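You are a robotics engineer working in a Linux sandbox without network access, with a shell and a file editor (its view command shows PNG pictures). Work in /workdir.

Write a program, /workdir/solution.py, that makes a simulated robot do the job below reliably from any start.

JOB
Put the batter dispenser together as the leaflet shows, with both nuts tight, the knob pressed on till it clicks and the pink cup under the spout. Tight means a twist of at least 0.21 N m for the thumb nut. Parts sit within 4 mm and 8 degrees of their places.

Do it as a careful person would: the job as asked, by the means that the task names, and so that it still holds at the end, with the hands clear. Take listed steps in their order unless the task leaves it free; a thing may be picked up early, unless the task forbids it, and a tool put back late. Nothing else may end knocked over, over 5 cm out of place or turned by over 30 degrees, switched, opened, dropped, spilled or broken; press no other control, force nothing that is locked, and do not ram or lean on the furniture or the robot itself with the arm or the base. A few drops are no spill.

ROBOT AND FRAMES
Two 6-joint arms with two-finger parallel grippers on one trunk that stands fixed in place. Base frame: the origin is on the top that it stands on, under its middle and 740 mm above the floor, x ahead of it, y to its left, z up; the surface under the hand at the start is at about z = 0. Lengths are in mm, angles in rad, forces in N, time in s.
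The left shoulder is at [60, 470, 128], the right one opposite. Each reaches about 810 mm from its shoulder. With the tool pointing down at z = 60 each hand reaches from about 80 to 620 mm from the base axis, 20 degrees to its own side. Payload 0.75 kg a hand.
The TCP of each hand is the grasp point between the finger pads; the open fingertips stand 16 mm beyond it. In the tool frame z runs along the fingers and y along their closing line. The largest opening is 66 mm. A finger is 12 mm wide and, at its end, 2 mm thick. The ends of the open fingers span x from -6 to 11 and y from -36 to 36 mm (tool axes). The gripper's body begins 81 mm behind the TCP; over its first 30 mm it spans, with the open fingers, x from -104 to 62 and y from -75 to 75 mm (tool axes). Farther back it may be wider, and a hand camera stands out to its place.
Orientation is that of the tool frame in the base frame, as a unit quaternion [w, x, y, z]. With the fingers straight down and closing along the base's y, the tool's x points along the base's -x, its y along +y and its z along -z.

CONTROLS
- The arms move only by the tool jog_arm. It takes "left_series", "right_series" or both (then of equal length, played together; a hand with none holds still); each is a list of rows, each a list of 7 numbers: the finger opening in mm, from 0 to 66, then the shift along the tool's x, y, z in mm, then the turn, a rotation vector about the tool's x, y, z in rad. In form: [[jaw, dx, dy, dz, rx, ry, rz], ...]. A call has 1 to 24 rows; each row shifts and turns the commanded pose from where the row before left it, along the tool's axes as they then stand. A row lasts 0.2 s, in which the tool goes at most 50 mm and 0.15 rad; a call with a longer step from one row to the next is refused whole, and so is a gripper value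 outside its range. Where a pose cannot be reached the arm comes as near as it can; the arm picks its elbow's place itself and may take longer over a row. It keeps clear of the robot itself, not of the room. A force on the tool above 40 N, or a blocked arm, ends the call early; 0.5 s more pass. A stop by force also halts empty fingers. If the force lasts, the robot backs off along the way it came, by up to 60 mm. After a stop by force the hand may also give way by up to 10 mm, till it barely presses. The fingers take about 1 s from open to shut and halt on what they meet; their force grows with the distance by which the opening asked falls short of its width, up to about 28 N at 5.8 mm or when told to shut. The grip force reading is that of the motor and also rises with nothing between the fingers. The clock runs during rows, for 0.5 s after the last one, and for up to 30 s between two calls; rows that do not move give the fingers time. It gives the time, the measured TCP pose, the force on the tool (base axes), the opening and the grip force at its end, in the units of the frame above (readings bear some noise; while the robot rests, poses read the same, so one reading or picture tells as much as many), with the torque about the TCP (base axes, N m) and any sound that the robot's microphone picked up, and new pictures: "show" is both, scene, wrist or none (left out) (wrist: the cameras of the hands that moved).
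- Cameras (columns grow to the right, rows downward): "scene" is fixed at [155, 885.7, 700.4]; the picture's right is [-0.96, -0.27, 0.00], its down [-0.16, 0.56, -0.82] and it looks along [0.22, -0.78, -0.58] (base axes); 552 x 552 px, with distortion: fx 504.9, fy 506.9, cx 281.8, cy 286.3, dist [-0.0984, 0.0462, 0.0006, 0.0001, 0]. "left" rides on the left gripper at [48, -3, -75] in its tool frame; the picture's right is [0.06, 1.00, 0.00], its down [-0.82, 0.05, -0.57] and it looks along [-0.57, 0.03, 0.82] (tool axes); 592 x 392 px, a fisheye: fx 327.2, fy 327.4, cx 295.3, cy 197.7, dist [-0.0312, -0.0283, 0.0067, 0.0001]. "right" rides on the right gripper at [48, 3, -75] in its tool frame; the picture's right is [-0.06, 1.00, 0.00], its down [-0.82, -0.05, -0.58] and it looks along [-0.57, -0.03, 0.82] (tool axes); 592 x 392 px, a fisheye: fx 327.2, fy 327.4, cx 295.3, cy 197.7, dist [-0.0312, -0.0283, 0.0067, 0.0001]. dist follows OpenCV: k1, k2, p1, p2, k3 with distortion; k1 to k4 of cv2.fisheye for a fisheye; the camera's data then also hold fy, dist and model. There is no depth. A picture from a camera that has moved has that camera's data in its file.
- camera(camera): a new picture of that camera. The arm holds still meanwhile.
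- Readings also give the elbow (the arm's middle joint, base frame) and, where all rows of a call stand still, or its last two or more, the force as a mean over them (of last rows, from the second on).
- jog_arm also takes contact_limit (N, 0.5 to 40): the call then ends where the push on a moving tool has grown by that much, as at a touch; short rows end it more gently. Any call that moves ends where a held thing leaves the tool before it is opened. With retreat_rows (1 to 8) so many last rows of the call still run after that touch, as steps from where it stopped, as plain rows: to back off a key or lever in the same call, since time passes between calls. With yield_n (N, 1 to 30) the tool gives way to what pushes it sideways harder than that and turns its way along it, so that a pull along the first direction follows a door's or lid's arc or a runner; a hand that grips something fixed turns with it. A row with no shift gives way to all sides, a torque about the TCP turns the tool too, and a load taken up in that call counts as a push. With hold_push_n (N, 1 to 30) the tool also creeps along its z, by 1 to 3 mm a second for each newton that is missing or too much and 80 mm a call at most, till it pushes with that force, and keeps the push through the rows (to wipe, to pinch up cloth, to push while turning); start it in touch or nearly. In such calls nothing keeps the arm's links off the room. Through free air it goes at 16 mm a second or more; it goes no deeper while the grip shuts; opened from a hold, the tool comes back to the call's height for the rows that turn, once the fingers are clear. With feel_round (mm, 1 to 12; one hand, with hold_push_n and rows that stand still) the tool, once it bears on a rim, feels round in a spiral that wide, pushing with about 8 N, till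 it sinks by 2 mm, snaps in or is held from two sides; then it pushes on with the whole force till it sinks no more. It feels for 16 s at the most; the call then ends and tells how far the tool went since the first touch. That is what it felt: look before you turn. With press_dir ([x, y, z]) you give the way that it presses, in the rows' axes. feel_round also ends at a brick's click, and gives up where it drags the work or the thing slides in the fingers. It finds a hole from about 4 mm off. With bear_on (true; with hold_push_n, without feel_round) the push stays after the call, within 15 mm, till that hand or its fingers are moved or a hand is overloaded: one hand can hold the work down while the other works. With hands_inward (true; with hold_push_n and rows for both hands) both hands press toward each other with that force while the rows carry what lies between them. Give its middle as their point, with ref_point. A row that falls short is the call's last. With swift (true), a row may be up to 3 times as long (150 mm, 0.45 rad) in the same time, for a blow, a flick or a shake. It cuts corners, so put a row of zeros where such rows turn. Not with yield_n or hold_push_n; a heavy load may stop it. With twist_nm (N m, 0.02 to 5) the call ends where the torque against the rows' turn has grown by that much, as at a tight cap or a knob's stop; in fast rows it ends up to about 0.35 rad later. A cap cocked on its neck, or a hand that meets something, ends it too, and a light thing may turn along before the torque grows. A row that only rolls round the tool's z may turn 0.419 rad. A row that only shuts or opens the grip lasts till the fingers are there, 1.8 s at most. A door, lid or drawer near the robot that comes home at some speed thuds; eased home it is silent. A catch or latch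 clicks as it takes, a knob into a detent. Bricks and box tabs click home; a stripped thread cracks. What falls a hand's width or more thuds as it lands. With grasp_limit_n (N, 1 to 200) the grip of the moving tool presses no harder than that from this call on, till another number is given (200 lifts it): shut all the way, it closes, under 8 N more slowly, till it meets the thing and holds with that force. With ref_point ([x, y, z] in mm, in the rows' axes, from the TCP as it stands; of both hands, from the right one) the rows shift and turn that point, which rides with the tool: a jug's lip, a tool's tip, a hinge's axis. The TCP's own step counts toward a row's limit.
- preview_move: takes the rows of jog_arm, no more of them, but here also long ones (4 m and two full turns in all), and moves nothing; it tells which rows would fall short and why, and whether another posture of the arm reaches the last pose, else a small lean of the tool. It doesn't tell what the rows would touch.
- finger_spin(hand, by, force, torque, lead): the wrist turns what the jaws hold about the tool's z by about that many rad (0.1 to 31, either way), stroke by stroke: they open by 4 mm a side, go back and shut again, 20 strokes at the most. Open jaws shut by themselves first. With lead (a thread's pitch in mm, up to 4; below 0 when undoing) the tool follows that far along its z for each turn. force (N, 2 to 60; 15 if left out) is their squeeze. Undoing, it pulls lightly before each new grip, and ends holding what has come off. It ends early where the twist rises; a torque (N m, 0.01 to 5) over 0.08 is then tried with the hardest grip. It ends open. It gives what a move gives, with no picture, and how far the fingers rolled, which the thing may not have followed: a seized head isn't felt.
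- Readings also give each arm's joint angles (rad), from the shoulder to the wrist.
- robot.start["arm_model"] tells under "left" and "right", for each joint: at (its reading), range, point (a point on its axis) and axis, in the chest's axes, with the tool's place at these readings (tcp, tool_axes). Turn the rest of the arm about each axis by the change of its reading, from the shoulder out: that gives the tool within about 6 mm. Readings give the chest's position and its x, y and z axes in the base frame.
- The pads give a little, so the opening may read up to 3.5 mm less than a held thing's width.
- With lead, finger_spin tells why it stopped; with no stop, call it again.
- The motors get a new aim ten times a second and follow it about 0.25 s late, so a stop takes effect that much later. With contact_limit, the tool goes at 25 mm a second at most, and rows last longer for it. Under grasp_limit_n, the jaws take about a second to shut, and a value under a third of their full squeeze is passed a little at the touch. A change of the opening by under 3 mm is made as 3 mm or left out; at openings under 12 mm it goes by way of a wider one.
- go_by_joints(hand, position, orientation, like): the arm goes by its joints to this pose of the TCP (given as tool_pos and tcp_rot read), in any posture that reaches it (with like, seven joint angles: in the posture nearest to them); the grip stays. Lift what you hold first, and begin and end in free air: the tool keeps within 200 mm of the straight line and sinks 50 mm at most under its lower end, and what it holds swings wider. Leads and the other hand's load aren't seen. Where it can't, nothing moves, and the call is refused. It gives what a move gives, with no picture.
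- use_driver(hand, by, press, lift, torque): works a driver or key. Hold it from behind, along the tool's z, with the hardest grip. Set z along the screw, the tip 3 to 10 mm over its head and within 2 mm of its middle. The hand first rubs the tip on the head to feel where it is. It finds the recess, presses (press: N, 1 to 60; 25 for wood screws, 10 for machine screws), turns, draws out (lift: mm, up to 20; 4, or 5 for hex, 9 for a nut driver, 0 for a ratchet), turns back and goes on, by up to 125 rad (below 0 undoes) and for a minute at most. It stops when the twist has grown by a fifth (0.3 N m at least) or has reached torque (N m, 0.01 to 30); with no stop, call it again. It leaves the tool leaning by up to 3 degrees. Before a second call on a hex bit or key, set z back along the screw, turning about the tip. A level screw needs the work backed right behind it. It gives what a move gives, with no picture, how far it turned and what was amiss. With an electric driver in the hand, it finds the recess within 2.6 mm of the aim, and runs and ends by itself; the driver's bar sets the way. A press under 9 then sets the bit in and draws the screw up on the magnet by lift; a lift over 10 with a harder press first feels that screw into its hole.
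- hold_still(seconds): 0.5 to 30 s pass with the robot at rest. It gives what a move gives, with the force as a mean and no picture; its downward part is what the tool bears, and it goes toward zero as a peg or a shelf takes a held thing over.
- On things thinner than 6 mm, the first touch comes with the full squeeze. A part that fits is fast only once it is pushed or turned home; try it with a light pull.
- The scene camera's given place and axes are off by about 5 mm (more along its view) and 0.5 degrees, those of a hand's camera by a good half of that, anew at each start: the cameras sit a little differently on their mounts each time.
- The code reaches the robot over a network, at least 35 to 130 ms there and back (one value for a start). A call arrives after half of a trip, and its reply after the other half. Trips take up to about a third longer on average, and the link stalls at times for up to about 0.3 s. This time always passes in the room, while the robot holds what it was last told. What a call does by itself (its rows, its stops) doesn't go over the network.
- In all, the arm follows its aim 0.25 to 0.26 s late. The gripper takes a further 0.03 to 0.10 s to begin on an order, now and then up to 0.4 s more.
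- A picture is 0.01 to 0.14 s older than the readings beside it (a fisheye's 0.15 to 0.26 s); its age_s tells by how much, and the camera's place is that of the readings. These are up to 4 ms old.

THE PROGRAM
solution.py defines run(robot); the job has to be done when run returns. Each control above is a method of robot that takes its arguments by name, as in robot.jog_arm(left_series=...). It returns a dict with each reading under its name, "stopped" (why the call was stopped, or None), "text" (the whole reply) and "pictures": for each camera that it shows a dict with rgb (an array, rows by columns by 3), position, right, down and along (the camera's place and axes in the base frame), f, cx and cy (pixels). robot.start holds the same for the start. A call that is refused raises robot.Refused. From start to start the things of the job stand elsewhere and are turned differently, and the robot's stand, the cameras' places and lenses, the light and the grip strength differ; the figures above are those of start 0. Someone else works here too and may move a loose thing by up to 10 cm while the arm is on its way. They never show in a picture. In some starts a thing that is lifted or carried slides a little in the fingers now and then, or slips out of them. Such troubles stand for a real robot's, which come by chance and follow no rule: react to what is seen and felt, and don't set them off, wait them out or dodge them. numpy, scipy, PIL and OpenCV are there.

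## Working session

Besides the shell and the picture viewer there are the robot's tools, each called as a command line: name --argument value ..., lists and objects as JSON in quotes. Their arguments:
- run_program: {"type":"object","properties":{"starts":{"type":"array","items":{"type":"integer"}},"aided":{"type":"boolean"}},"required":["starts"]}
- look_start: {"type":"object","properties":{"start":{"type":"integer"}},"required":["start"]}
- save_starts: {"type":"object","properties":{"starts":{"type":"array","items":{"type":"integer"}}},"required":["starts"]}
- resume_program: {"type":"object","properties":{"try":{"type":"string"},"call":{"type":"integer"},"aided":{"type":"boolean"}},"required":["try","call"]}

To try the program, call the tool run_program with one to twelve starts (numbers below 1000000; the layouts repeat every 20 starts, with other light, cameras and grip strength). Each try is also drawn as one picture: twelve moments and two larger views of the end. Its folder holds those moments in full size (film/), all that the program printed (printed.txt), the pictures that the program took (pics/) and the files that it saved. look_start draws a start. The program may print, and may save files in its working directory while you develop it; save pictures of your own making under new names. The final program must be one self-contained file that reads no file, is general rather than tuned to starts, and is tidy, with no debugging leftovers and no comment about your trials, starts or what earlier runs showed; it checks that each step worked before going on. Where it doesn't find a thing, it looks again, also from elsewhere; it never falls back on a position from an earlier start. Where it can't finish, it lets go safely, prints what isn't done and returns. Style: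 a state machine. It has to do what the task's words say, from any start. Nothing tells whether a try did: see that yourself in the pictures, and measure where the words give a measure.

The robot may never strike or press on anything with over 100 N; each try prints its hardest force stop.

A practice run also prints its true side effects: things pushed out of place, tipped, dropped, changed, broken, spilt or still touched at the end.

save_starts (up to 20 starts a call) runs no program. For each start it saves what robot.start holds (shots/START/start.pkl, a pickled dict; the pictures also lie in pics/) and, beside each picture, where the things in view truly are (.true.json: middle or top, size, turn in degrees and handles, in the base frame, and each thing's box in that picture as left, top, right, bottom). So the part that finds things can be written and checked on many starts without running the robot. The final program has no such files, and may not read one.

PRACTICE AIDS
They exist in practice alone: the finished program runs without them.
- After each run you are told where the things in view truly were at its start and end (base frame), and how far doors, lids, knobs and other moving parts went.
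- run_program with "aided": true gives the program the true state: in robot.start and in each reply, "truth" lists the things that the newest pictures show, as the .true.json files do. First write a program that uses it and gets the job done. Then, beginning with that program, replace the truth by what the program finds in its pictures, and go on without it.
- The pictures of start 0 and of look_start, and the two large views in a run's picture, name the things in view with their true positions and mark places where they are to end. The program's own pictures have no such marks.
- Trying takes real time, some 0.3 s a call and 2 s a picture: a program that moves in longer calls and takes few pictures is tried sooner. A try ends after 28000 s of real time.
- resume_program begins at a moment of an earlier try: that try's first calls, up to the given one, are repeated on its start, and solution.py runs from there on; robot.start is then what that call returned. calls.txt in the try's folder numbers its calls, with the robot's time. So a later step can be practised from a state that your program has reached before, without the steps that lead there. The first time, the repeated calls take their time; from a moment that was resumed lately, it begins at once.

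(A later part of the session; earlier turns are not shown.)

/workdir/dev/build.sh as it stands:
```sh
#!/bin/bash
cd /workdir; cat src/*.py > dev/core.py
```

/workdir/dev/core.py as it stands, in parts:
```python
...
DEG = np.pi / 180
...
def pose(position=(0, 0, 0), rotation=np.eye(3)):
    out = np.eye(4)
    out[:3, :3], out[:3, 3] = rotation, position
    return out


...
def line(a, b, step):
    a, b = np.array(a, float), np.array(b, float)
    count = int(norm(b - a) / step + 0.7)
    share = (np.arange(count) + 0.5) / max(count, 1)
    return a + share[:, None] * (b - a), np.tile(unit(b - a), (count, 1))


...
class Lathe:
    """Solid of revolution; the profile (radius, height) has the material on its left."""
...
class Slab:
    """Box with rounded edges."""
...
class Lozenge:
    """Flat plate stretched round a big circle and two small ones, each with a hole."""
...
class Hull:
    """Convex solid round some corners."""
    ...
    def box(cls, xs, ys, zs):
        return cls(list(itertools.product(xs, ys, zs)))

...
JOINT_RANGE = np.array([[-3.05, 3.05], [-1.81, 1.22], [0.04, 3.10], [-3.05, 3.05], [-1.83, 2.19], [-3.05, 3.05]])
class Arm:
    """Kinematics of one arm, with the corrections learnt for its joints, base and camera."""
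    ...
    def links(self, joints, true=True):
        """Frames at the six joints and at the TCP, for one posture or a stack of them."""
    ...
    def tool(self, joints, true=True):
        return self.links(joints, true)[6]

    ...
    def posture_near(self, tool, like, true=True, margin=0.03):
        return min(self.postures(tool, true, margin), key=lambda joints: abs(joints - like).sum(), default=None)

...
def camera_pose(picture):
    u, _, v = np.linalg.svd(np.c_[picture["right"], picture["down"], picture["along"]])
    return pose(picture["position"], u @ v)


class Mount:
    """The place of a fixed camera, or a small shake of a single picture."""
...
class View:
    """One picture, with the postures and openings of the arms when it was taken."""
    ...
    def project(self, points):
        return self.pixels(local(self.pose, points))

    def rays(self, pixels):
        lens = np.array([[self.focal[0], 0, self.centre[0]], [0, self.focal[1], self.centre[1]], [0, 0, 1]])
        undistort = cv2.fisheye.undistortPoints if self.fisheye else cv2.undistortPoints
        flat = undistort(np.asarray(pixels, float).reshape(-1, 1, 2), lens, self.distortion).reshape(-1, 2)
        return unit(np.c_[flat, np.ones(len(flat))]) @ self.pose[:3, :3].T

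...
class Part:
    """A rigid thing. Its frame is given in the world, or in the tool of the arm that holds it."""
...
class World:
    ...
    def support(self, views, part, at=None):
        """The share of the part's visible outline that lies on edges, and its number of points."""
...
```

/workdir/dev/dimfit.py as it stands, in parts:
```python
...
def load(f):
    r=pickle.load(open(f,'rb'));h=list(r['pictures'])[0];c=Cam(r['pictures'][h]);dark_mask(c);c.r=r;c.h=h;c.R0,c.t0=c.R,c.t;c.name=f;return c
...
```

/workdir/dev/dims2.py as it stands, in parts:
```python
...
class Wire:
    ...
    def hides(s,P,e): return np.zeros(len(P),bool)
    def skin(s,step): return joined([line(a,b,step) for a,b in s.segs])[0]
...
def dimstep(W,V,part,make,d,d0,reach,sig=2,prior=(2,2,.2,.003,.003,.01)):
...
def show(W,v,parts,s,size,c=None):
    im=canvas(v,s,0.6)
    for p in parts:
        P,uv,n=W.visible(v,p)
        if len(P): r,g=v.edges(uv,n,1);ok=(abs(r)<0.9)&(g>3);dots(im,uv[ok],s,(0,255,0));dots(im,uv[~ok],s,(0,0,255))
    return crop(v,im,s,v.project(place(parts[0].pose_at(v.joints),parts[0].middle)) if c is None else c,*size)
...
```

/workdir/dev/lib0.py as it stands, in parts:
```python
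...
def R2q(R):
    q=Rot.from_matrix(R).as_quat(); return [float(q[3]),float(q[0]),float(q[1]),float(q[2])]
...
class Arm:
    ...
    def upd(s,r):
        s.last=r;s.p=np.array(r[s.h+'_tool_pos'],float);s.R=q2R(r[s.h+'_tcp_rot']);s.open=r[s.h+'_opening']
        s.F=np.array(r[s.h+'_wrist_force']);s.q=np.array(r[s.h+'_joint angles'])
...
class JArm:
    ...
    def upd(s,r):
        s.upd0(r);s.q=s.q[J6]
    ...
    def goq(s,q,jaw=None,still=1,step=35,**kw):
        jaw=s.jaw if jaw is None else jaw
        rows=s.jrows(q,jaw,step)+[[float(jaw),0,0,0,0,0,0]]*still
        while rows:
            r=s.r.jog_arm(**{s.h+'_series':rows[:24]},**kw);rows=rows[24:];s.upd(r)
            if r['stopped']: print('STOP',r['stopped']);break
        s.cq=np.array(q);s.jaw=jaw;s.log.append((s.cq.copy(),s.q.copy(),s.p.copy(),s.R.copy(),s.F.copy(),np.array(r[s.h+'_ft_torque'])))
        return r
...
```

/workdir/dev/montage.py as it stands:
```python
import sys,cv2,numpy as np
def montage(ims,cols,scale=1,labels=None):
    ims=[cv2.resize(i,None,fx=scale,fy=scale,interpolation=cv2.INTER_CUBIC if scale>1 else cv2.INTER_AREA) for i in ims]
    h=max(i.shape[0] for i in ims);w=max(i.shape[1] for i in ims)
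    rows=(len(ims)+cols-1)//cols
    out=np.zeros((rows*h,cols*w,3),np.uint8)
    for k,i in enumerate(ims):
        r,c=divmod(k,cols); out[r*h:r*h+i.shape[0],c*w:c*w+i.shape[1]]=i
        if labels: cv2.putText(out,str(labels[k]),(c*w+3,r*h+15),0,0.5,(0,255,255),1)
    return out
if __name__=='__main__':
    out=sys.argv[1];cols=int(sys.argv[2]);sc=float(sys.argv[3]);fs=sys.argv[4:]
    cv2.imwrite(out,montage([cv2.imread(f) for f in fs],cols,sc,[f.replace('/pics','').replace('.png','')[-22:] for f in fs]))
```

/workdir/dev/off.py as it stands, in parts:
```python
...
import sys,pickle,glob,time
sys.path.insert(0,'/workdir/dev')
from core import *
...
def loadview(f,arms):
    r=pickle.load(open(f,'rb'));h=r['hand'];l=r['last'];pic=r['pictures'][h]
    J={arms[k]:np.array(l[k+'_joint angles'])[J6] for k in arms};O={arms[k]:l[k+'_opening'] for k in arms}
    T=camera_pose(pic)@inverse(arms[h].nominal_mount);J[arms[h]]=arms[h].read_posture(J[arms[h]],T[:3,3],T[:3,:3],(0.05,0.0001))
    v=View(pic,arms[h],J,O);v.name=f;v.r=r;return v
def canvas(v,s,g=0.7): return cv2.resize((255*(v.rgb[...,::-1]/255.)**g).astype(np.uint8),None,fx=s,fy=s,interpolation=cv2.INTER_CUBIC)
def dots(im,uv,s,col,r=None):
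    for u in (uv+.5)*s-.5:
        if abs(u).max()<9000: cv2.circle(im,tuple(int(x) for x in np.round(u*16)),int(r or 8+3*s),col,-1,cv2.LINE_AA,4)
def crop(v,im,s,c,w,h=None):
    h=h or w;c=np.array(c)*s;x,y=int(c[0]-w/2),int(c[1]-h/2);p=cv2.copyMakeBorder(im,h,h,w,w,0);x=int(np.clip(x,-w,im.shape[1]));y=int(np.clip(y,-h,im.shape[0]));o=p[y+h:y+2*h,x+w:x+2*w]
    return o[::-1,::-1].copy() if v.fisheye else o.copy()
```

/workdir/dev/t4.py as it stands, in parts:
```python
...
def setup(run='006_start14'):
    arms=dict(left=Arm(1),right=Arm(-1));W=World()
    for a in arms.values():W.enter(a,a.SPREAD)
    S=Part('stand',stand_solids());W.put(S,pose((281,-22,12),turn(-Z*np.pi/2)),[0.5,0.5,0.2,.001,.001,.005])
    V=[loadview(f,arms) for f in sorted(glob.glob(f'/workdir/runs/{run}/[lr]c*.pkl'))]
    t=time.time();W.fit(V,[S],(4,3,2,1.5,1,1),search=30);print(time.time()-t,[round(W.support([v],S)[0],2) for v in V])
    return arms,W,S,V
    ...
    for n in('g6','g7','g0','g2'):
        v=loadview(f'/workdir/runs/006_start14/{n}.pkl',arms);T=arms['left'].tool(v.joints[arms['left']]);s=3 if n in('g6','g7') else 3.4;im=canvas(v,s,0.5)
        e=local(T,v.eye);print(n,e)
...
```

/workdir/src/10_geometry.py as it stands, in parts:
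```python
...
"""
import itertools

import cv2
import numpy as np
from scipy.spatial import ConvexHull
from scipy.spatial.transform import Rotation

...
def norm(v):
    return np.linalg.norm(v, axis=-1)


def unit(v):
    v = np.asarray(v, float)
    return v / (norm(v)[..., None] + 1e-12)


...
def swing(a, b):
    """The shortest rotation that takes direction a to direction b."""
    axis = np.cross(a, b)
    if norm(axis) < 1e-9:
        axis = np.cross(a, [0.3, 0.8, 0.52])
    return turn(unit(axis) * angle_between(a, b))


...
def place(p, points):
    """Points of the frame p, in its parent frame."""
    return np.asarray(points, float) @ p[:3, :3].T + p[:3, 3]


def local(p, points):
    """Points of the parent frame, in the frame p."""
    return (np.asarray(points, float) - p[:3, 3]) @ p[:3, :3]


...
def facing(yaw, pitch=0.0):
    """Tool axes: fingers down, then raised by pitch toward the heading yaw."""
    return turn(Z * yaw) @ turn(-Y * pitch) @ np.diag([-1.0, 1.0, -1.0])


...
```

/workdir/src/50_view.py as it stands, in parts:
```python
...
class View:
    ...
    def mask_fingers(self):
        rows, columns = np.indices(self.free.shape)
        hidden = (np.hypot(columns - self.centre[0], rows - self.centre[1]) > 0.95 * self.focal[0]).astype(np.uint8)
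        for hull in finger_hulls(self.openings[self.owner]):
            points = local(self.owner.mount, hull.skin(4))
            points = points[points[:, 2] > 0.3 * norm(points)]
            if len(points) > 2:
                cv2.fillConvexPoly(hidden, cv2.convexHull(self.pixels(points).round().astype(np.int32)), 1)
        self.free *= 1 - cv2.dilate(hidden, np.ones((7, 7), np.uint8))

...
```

View /workdir/view/a.png

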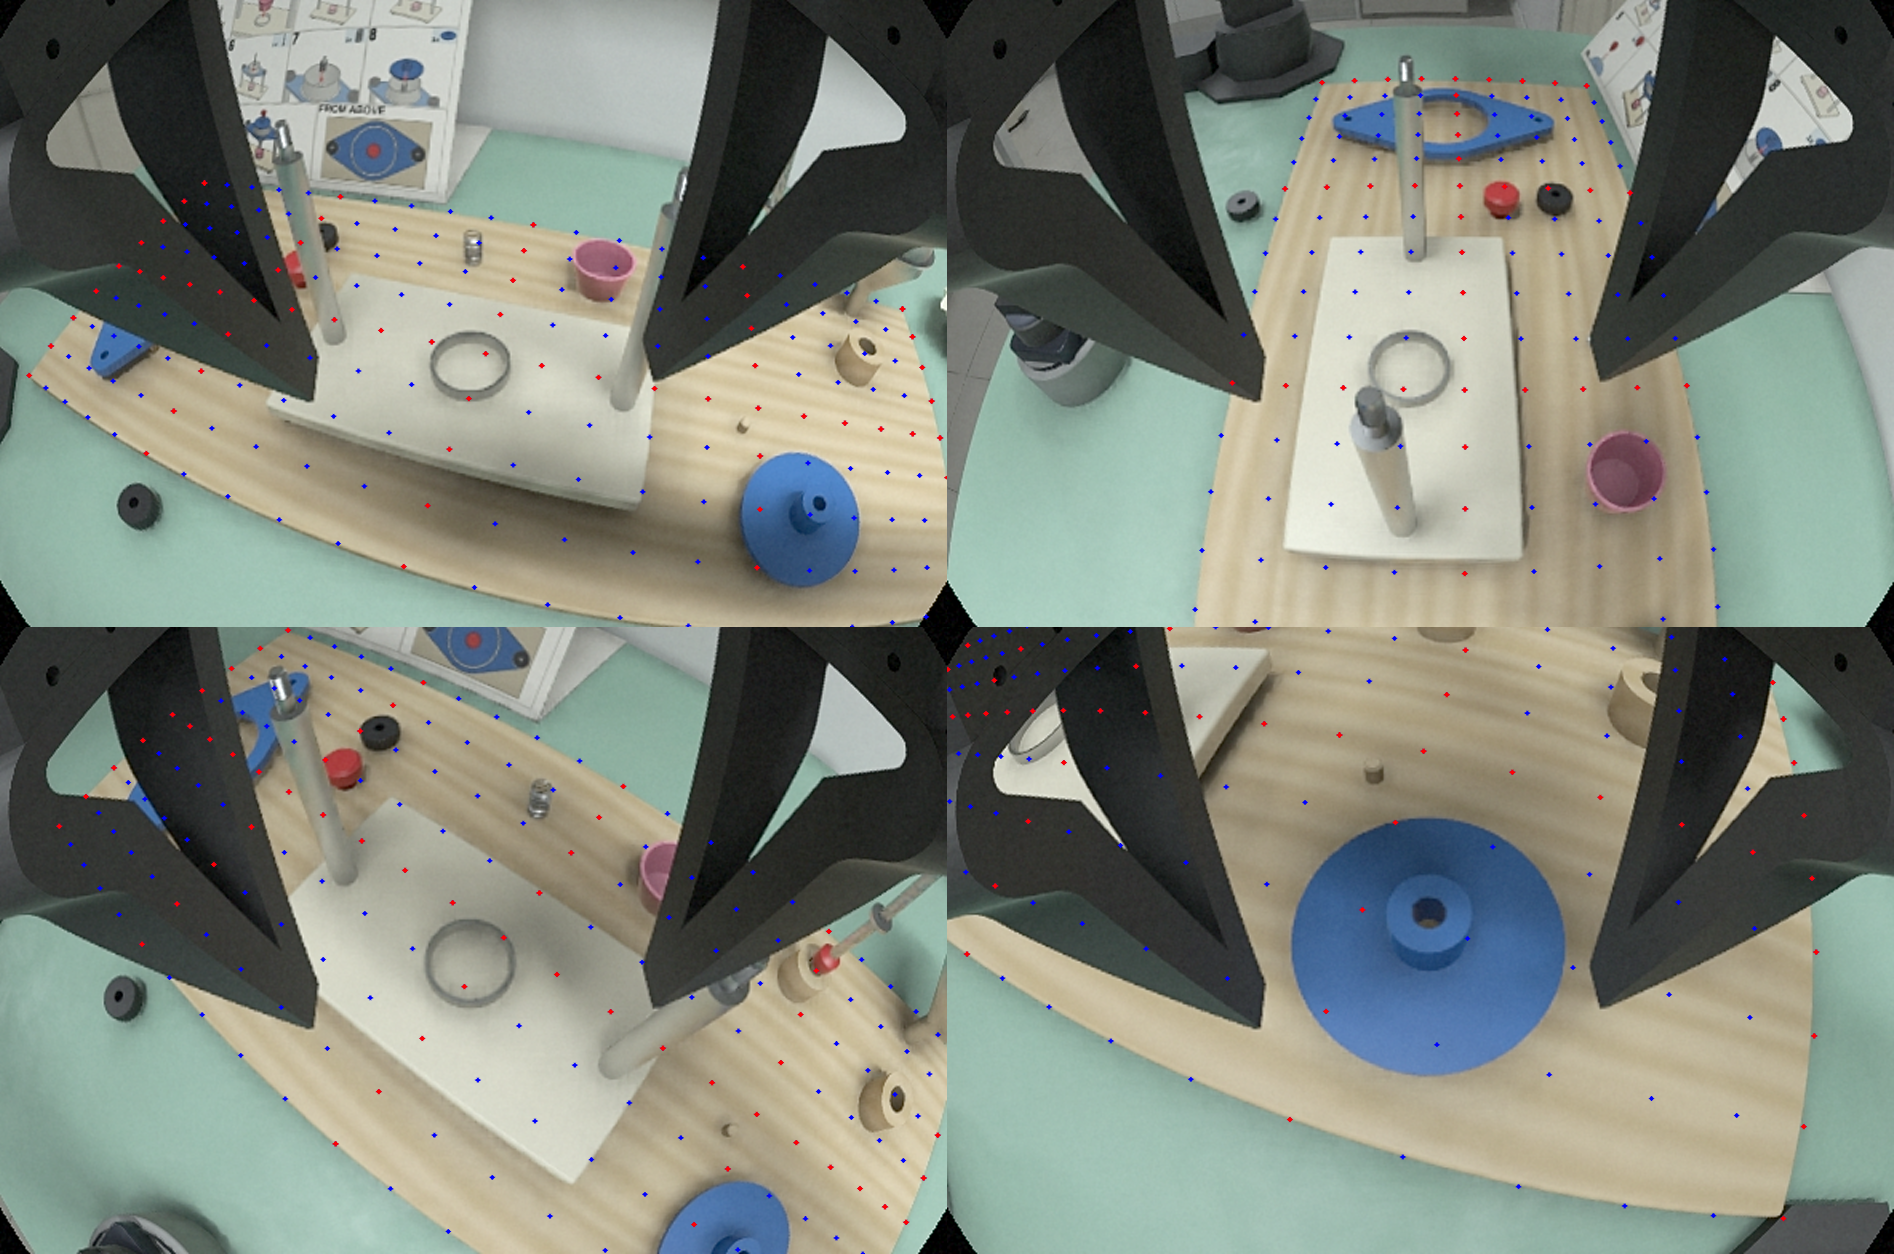

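```bash
cd /workdir/dev; python3 - <<'E'
import sys;sys.path.insert(0,'/workdir/dev')
from dims2 import *
arms,W,S,V0=setup()
L=lambda n:loadview(f'/workdir/runs/006_start14/{n}.pkl',arms)
def hit(v,px,z):
    r=v.rays([[591-px[0]/1.6,391-px[1]/1.6]])[0];return v.eye+r*(z-v.eye[2])/r[2]
peg=hit(L('lid0'),(427,150),12);hold=hit(L('rc6'),(897,1098-627),37);print(peg-[316,-22,0],hold-[316,-22,0])
ims=[]
for name,d0,make,at,vs in(('peg',dict(r=4,h=7),lambda d:[Lathe([(0,0),(d['r'],0),(d['r'],d['h']),(0,d['h'])])],peg,['lid0','lid1','rc1','rc6']),
  ('holder',dict(r=18,h=25,ri=9),lambda d:[Lathe([(d['ri'],0),(d['r'],0),(d['r'],d['h']),(d['ri'],d['h']),(d['ri'],0)])],hold*[1,1,0]+[0,0,12],['fun0','fun1','rc1','rc6'])):
    d=dict(d0);p=Part(name,make(d));W.put(p,pose(at),[3,3,.2,.002,.002,.01]);V=[L(n) for n in vs]
    for reach in(6,5,4,3,2,1.5,1.5,1.2,1,1,1): sd=dimstep(W,V,p,make,d,d0,reach,prior=(3,3,.05,.002,.002,.01))
    print(name,p.frame[:3,3]-[316,-22,0],d,[round(float(W.support([v],p)[0]),2) for v in V])
    for v in V: ims.append(show(W,v,[p],4,(300,300)))
# pole
for n in('rc3','rc6','lc2','lc4'):
    v=L(n);im=canvas(v,1,0.6)
    dots(im,v.project(arc((0,0,0),50,8)[0]),1,(0,0,255));dots(im,v.project(line((0,0,0),(0,0,600),20)[0]),1,(0,255,255))
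    ims.append(cv2.resize(im[::-1,::-1],(300,300)) if 0 else crop(v,im,1,np.clip(v.project(np.array([0,0,50.])),0,[592,392]),300,300))
for n in (3,5,8,11):
    im=cv2.imread(f'/workdir/shots/{n}/pics/000_scene.png');ims.append(cv2.resize(im,(300,300)))
cv2.imwrite('/workdir/view/a.png',montage(ims,4,1))
E
```

```text
1.0386910438537598 [np.float64(0.81), np.float64(0.91), np.float64(0.9), np.float64(0.88), np.float64(0.83), np.float64(0.82), np.float64(0.94), np.float64(0.87), np.float64(0.86), np.float64(0.89), np.float64(0.88), np.float64(0.8)]
[ -20.19 -184.25   12.  ] [  62.01 -302.43   37.  ]
peg [ -20.3  -184.38   12.01] {'r': np.float64(3.648712730288447), 'h': np.float64(8.14159811403702)} [0.83, 0.74, 0.71, 0.67]
holder [  58.66 -299.76   12.03] {'r': np.float64(19.94939970563629), 'h': np.float64(27.77204744792222), 'ri': np.float64(9.282079827530428)} [0.81, 0.84, 0.93, 0.71]
```

View /workdir/view/a.png

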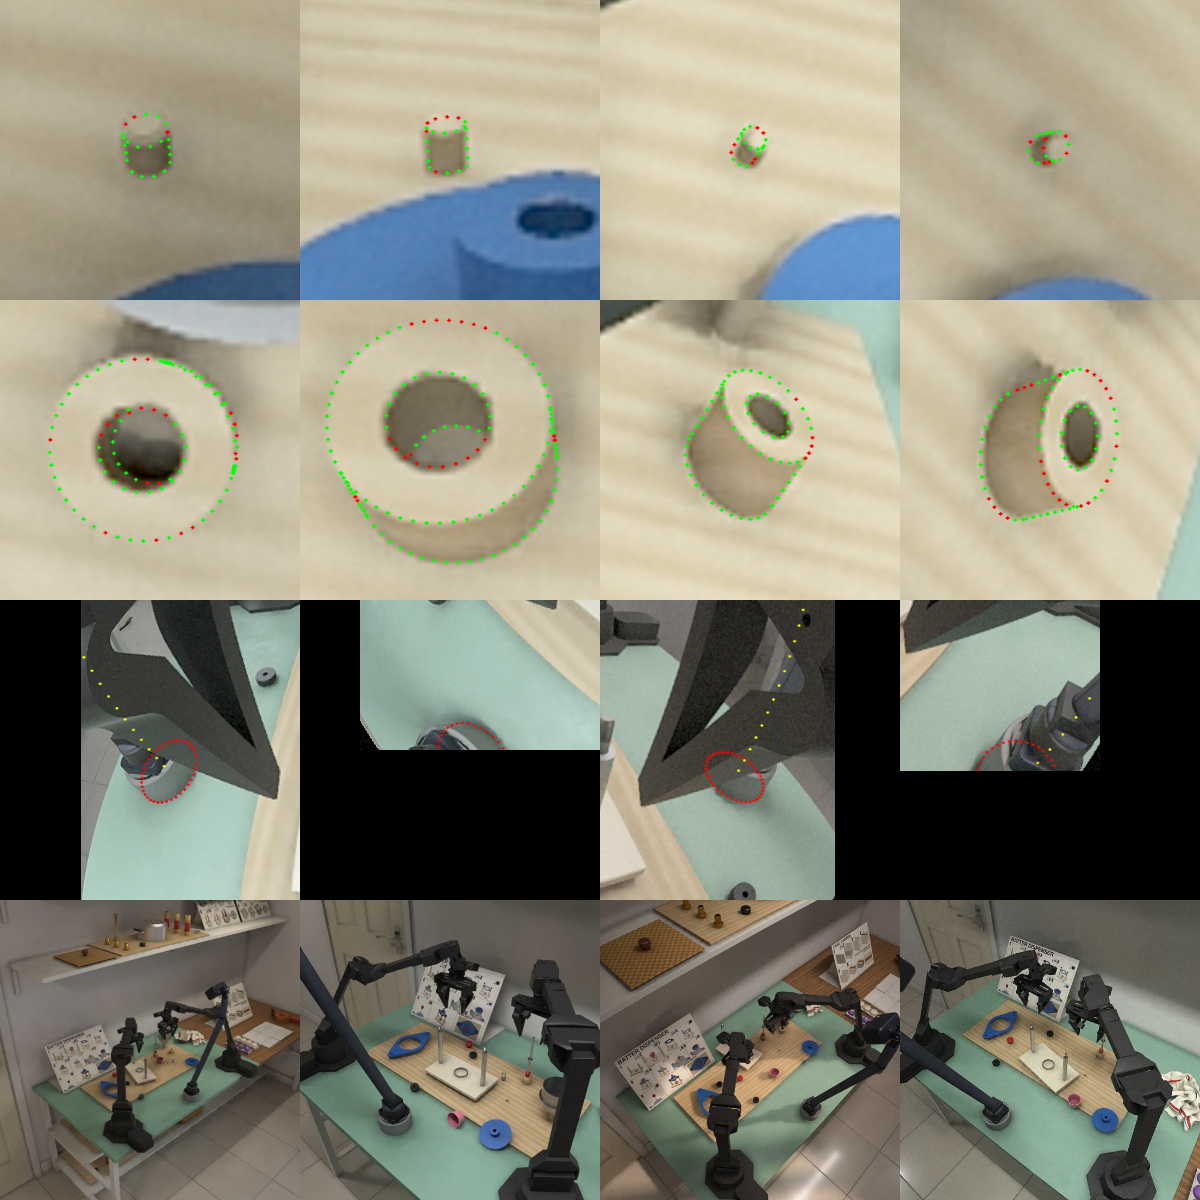

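```bash
cd /workdir/dev; python3 - <<'E'
from off import *
ims=[]
for n in (3,8,5):
    s=pickle.load(open(f'/workdir/shots/{n}/start.pkl','rb'));pic=s['pictures']['scene']
    v=View(pic,Mount(camera_pose(pic)),{},{});im=canvas(v,1.3,0.6);print(v.eye)
    for x in(-200,0,200): dots(im,v.project(line((x,0,-50),(x,0,950),100)[0]),1.3,(0,255,255),30)
    dots(im,v.project(line((750,300,-50),(750,300,950),100)[0]),1.3,(0,0,255),30)
    ims.append(im)
cv2.imwrite('/workdir/view/a.png',montage(ims,3,1))
E
```

```text
[-1096.5  1368.1  1330.8]
[-226.   611.1 1277.7]
[-384.3 -577.8  727.7]
```

View /workdir/view/a.png

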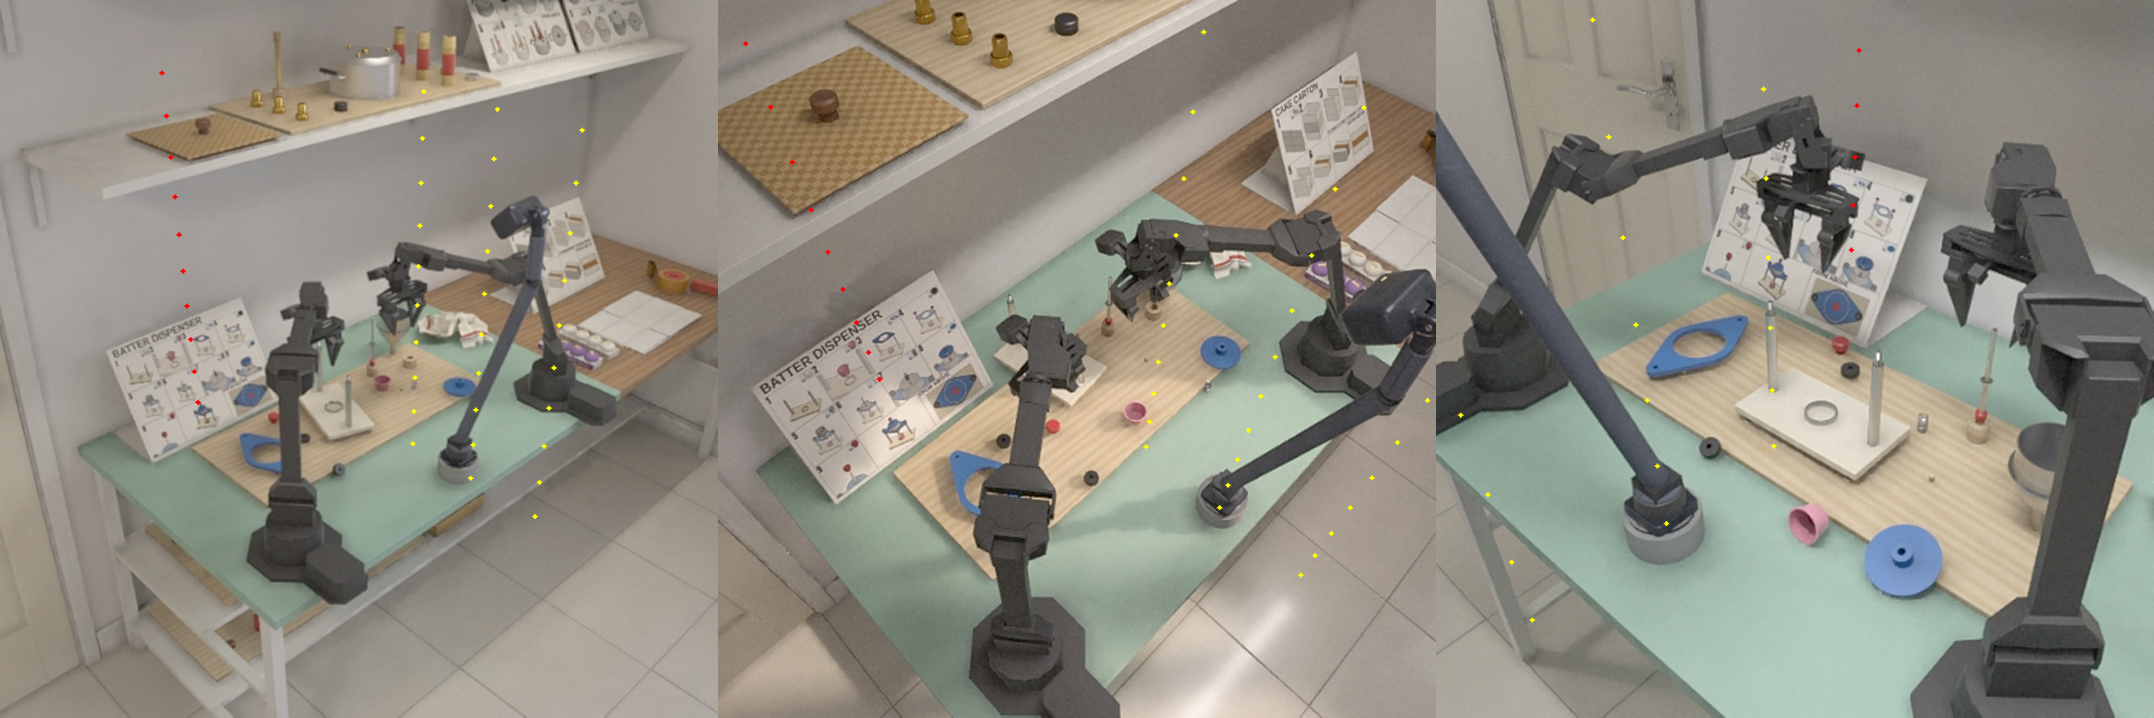

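```bash
cd /workdir
cat > src/30_parts.py <<'E'
# ---------------------------------------------------------------------------- parts
# A part's frame has its origin in the middle of its foot and z along its axis.

BOARD_HALF, BOARD_TOP = np.array([160.0, 400.0]), 12.0
PLATE_TOP, POST_SPAN, POST_TOP, STUD_TOP = 25.0, 95.0, 160.0, 181.0
YOKE_THICKNESS, FLANGE, FUNNEL_TOP, COLLAR_TOP, ROD_TOP, LID_SKIRT = 8.0, 95.0, 135.0, 102.0, 186.0, 7.4

# The pads take a part at point, depth beyond the TCP, leaning from its axis by one of the pitches.
Grip = collections.namedtuple("Grip", "point width depth pitches force")


def tube(bore, radius, height, at):
    return Lathe([(bore, 0), (radius, 0), (radius, height), (bore, height), (bore, 0)], at)


def board_solids():
    return [Slab(np.r_[BOARD_HALF, BOARD_TOP / 2], BOARD_TOP / 2 * Z, 1), tube(6.7, 16.6, 26.6, (100, -185, BOARD_TOP)),
            tube(9.3, 20, 27.8, (60, -300, BOARD_TOP)), tube(0, 3.7, 8, (-20, -185, BOARD_TOP))]


def stand_solids():
    post = [(0, PLATE_TOP), (7.9, PLATE_TOP), (7.9, POST_TOP), (3.85, POST_TOP), (3.85, 179.5), (3, STUD_TOP), (0, STUD_TOP)]
    return [Slab((115, 65, 7.5), 17.5 * Z, 2), tube(21.6, 24.7, 7.5, PLATE_TOP * Z),
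            Lathe(post, POST_SPAN * X, soft=(4,)), Lathe(post, -POST_SPAN * X, soft=(4,))]


def cup_solids():
    return [Lathe([(0, 0), (18, 0), (23.4, 28.5), (24.5, 28.5), (24.5, 30), (22.6, 30), (17.5, 1.3), (0, 1.3)], soft=(2, 3))]


def yoke_solids():
    return [Lozenge(60, 16, POST_SPAN, 45.6, 4.45, YOKE_THICKNESS)]


def nut_solids():
    return [Lathe([(4.1, 0), (8, 0), (8, 5.9), (15.5, 5.9), (15.5, 17), (4.1, 17), (4.1, 0)])]


def funnel_solids():
    return [Lathe([(6, 0), (8.3, 0), (8.3, 30.7), (45, 79), (45, FLANGE), (51, FLANGE), (51, 97.2), (45, 97.2), (45, 134),
                   (46.1, 134), (46.1, FUNNEL_TOP), (44.1, FUNNEL_TOP), (44.1, 79), (6, 30.7), (6, 0)], soft=(2, 3, 8, 9, 12, 13))]


def rod_solids():
    return [Lathe([(0, 0), (3.9, 0), (3.9, 28.9), (8.55, 34.3), (8.55, 44.7), (3.9, 48.7), (3.9, 98.9), (8.85, 98.9),
                   (8.85, COLLAR_TOP), (3.9, COLLAR_TOP), (3.9, 183.8), (2.7, ROD_TOP), (0, ROD_TOP)], soft=(3, 4))]


def spring_solids():
    return [Lathe([(0, 0), (7.3, 0), (7.3, 28), (0, 28)], opaque=False)]


def lid_solids():
    return [Lathe([(5.1, 0), (42, 0), (42, LID_SKIRT), (46.8, LID_SKIRT), (46.8, 11.5), (13, 11.5), (13, 30), (5.1, 30), (5.1, 0)])]


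def knob_solids():
    return [Lathe([(0, 0), (9, 0), (9, 11.8), (15, 11.8), (15, 21.9), (12, 25), (0, 25)])]


# -------------------------------------------------------------- the robot's own shape

FINGERTIP, WIDEST, LINK_RADII = 16.0, 66.0, (50.0, 42.0)
HAND_BODY = [Hull.box((-27, 27), (-77, 77), (-112, -76)), Hull.box((25, 63), (-16, 16), (-100, -68)),
             Hull.box((-116, -25), (-28, 28), (-162, -95)), Hull.box((-37, 37), (-36, 36), (-235, -112))]
FINGER = [(-3, 0, FINGERTIP), (8, 0, FINGERTIP), (-3, 2.5, FINGERTIP), (8, 2.5, FINGERTIP),
          (-28, 4, -43), (22, 4, -43), (-28, 26, -43), (22, 26, -43), (-28, 4, -80), (28, 4, -80), (-28, 27, -80), (28, 27, -80)]


@functools.lru_cache(None)
def finger_hulls(opening):
    return [Hull([(x, side * (opening / 2 + y), z) for x, y, z in FINGER]) for side in (-1, 1)]


def segment_gap(points, a, b):
    share = np.clip((points - a) @ (b - a) / ((b - a) @ (b - a)), 0, 1)
    return norm(points - a - share[:, None] * (b - a))


def arm_hides(frames, opening, points, eye):
    """Which of the points an arm with these link frames hides from the eye."""
    hidden = np.zeros(len(points), bool)
    for hull in finger_hulls(round(opening)) + HAND_BODY:
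        hidden |= hull.hides(local(frames[6], points), local(frames[6], eye), 1.5)
    way, far = unit(points - eye), norm(points - eye)
    for a, b, radius in zip(frames[1:3], frames[2:4], LINK_RADII):
        knots = line(a[:3, 3], b[:3, 3], 30)[0] - eye
        along = way @ knots.T
        hidden |= ((norm(knots) ** 2 - along ** 2 < radius ** 2) & (along > 0) & (along < far[:, None])).any(1)
    return hidden


def arm_skin(frames, opening):
    """Points on an arm with these link frames."""
    points = [place(frames[6], hull.skin(12)) for hull in finger_hulls(round(opening)) + HAND_BODY]
    for a, b, radius in zip(frames[1:3], frames[2:4], LINK_RADII):
        way = b[:3, 3] - a[:3, 3]
        sleeve = Lathe([(0, -radius), (radius, -20), (radius, norm(way) + 20), (0, norm(way) + radius)])
        points.append(place(pose(a[:3, 3], swing(Z, way)), sleeve.skin(25)))
    return np.vstack(points)


E
python3 - <<'E'
s=open('/workdir/src/10_geometry.py').read()
s=s.replace("import itertools\n","import collections\nimport functools\nimport itertools\n").replace("from scipy.spatial import ConvexHull\n","from scipy.sparse.csgraph import shortest_path\nfrom scipy.spatial import ConvexHull, cKDTree\n")
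open('/workdir/src/10_geometry.py','w').write(s)
s=open('/workdir/src/50_view.py').read()
s=s.replace("finger_hulls(self.openings[self.owner])","finger_hulls(round(self.openings[self.owner]))")
open('/workdir/src/50_view.py','w').write(s)
E
dev/build.sh; cd dev; python3 - <<'E'
from off import *
from t4 import setup
arms,W,S,V=setup();ims=[]
L=lambda n:loadview(f'/workdir/runs/006_start14/{n}.pkl',arms)
for n in('g0','g2','g6','g7'):
    v=L(n);a=arms['left'];fr=a.links(v.joints[a]);s=2.5;im=canvas(v,s,0.5)
    r,c=np.indices((98,148));px=np.c_[c.ravel(),r.ravel()]*4.
    hid=arm_hides(fr,v.openings[a],v.eye+2000*v.rays(px),v.eye).reshape(98,148)
    e=cv2.Canny(cv2.resize(hid.astype(np.uint8)*255,im.shape[1::-1],interpolation=cv2.INTER_LINEAR),20,40)>0;im[e]=(0,255,255)
    ims.append(crop(v,im,s,v.project(place(fr[6],[0,0,-60])),620,620))
for n in('f66','f35'):
    v=L(n);im=canvas(v,1,0.5);im[cv2.Canny((v.free*255).astype(np.uint8),20,40)>0]=(0,255,255);ims.append(im[::-1,::-1].copy())
cv2.imwrite('/workdir/view/a.png',montage(ims,3,1))
E
```

```text
0.8449544906616211 [np.float64(0.81), np.float64(0.91), np.float64(0.9), np.float64(0.88), np.float64(0.83), np.float64(0.82), np.float64(0.94), np.float64(0.87), np.float64(0.86), np.float64(0.9), np.float64(0.87), np.float64(0.8)]
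```

View /workdir/view/a.png

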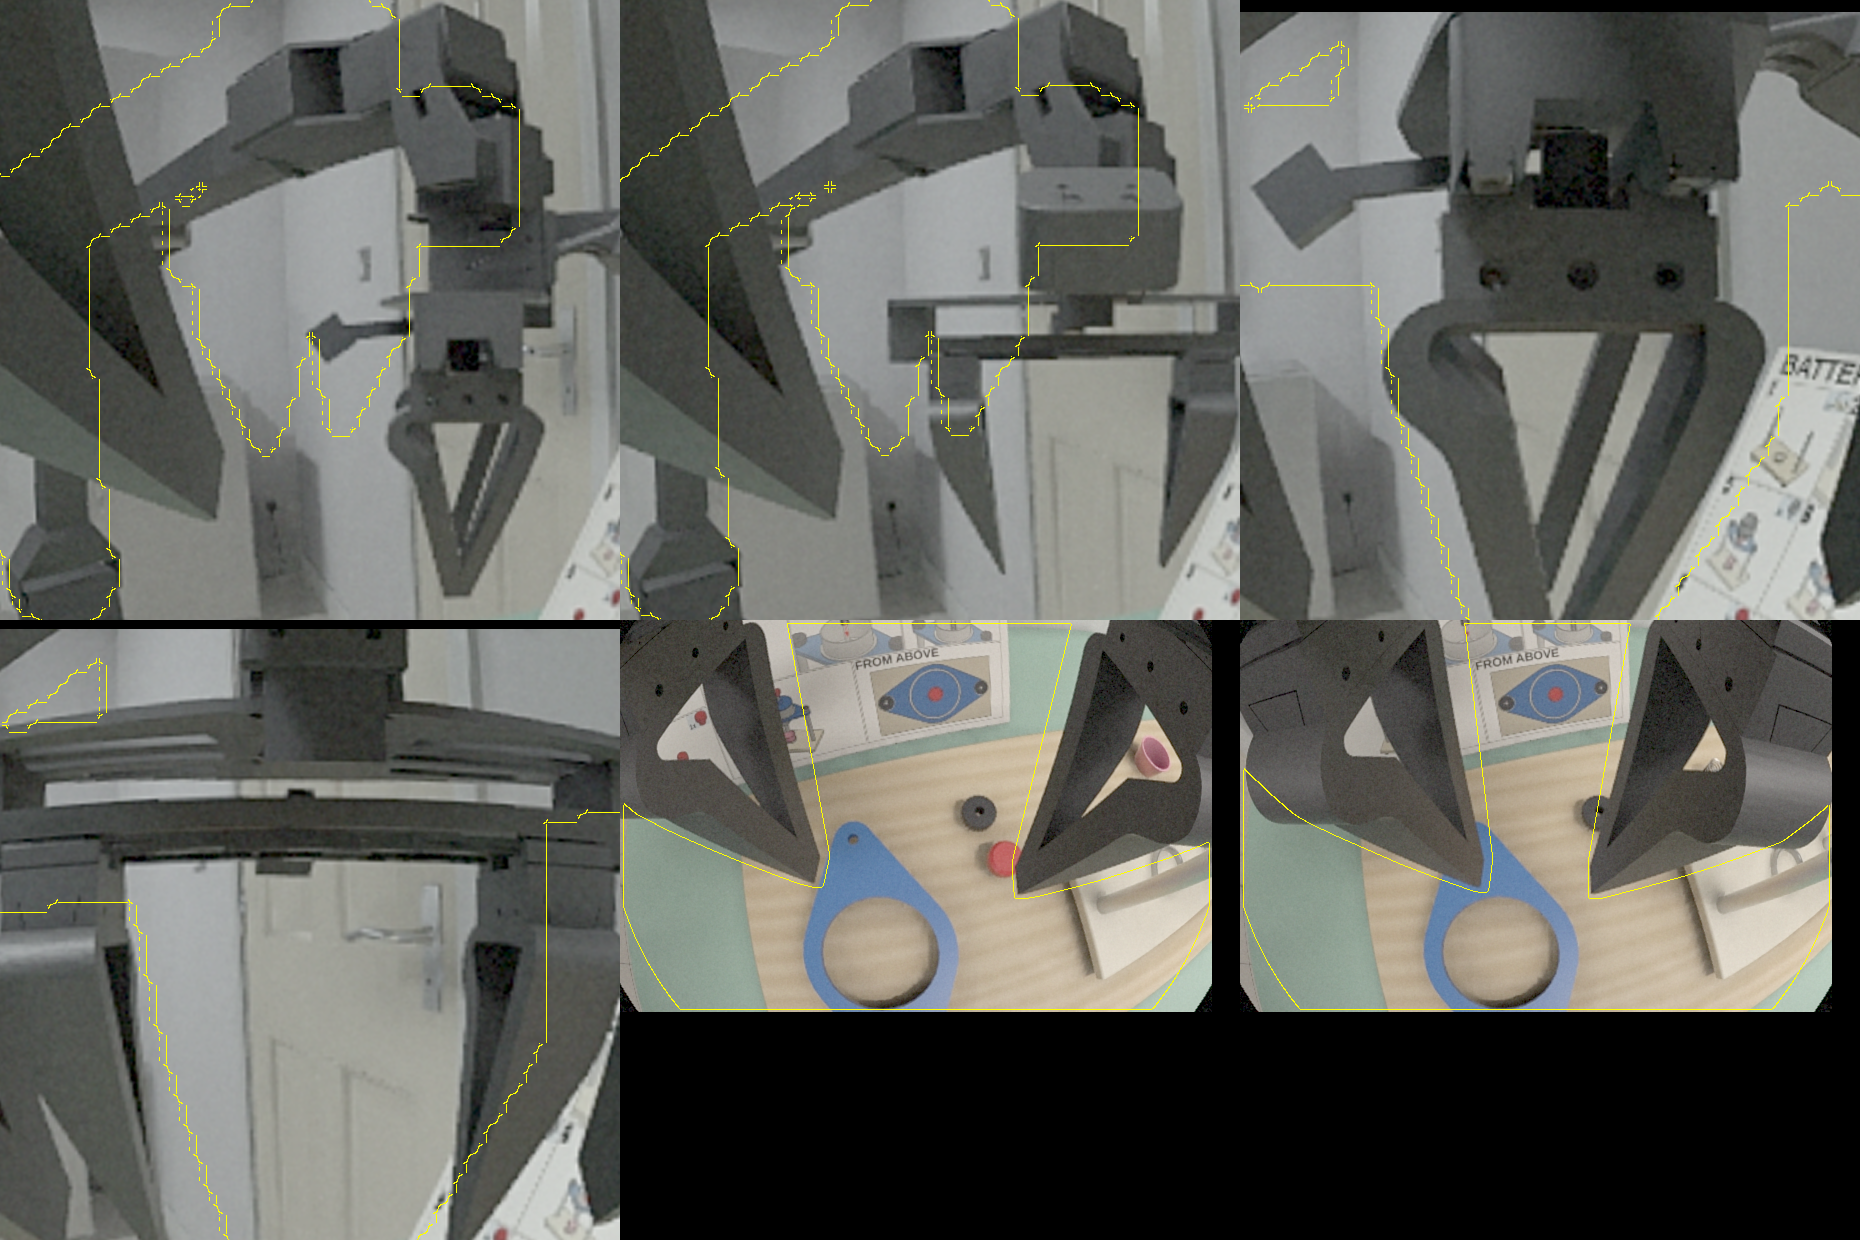

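```bash
cd /workdir/dev; python3 - <<'E'
from off import *
from t4 import setup
arms,W,S,V=setup();ims=[]
L=lambda n:loadview(f'/workdir/runs/006_start14/{n}.pkl',arms)
for n,yaw in(('g0',-20),('g1',-65),('g2',-110),('g3',-155),('g6',-20),('g7',-110)):
    v=L(n);a=arms['left'];q=a.posture_near(pose((280,100,243),facing(yaw*DEG)),v.joints[a],False);fr=a.links(q);s=2 if n<'g6' else 1.5;im=canvas(v,s,0.5)
    r,c=np.indices((196,296));px=np.c_[c.ravel(),r.ravel()]*2.
    hid=arm_hides(fr,v.openings[a],v.eye+2000*v.rays(px),v.eye).reshape(196,296)
    e=cv2.Canny(cv2.resize(hid.astype(np.uint8)*255,im.shape[1::-1],interpolation=cv2.INTER_LINEAR),20,40)>0;im[e]=(0,255,255)
    ims.append(crop(v,im,s,v.project(place(fr[6],[0,0,-70])),520,520))
cv2.imwrite('/workdir/view/a.png',montage(ims,3,1))
E
```

```text
0.8267405033111572 [np.float64(0.81), np.float64(0.91), np.float64(0.9), np.float64(0.88), np.float64(0.83), np.float64(0.82), np.float64(0.94), np.float64(0.87), np.float64(0.86), np.float64(0.9), np.float64(0.87), np.float64(0.8)]
```

View /workdir/view/a.png

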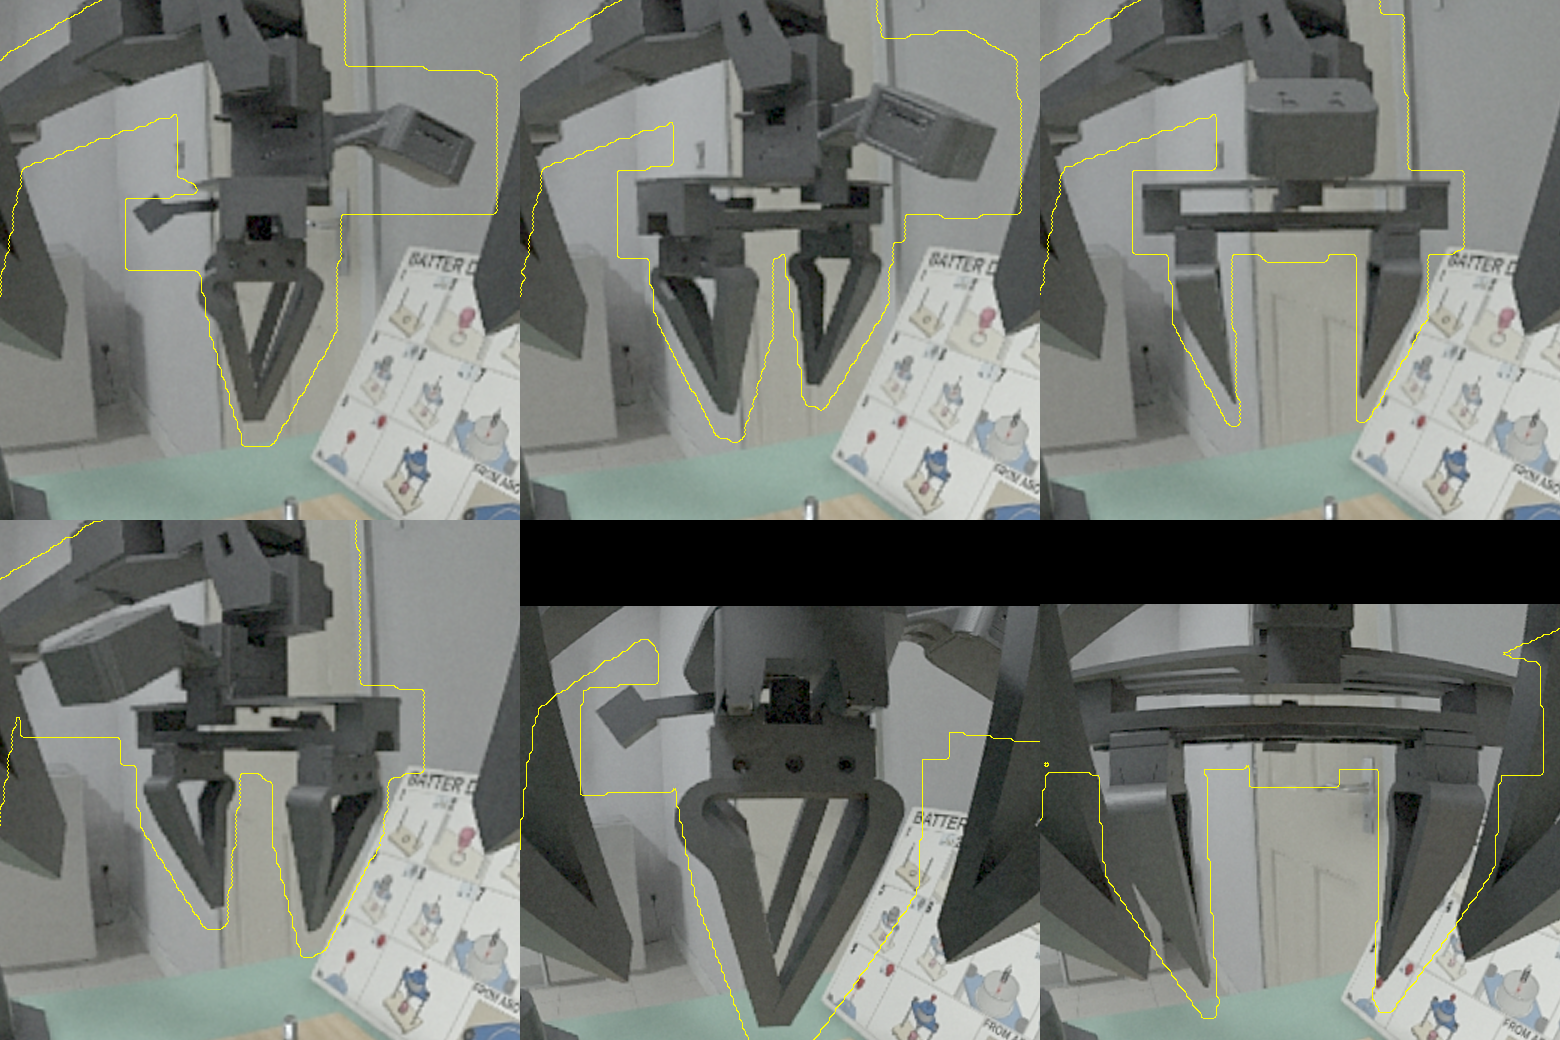

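```bash
cd /workdir; sed -i 's/(-28, 4, -43), (22, 4, -43), (-28, 26, -43), (22, 26, -43)/(-28, 4, -43), (24, 4, -43), (-28, 26, -43), (24, 26, -43)/' src/30_parts.py; dev/build.sh
cat > solution.py <<'E'
import sys;sys.path.insert(0,'/workdir/dev')
from lib0 import *
import core as C
def run(robot):
    rng=np.random.default_rng(1);out={}
    for h,side in(('left',1),('right',-1)):
        A=JArm(robot,h);K=C.Arm(side)
        r=robot.hold_still(seconds=0.5);A.upd(r)
        q=K.posture_near(C.pose((260,250*side,330),C.facing(-side*0.8,0.5)),A.q,False)
        T=K.tool(q,False)
        r=robot.go_by_joints(hand=h,position=T[:3,3].tolist(),orientation=R2q(T[:3,:3]),like=np.insert(q,2,0).tolist());A.upd(r);A.cq=q
        print(r['text'][:200].replace('\n',' | '),r['time_s'])
        n=0
        while n<45:
            q=A.cq+rng.choice([-1,1],6)*rng.uniform(0.07,[.3,.4,.5,.5,.6,.5])
            fr=K.links(q,False);P=C.arm_skin(fr,66);T=fr[6]
            if abs(q[4])<0.25 or q[2]<0.4 or (q<C.JOINT_RANGE[:,0]+.1).any() or (q>C.JOINT_RANGE[:,1]-.1).any():continue
            G=P[:len(P)//2]
            if T[2,3]<290 or T[2,3]>450 or T[2,2]>0.1 or P[:,2].max()>660 or P[:,0].max()>(470 if side>0 else 640) or T[0,3]<180 or (side*P[:,1]).min()<(10 if side>0 else -100) or side*T[1,3]>480 or C.place(T,[[-116,0,-95],[0,77,-76],[0,-77,-76]])[:,2].min()<270:continue
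            A.goq(q,still=1);n+=1
        out[h]=A.log
        A.goq(K.posture_near(C.pose((230,420*side,330),C.facing(-side*0.4,0.4)),A.q,False))
    pickle.dump(out,open('ident.pkl','wb'))
E
grep -n "def q2R" dev/lib0.py
```

```text
4:def q2R(q): return Rot.from_quat([q[1],q[2],q[3],q[0]]).as_matrix()
```

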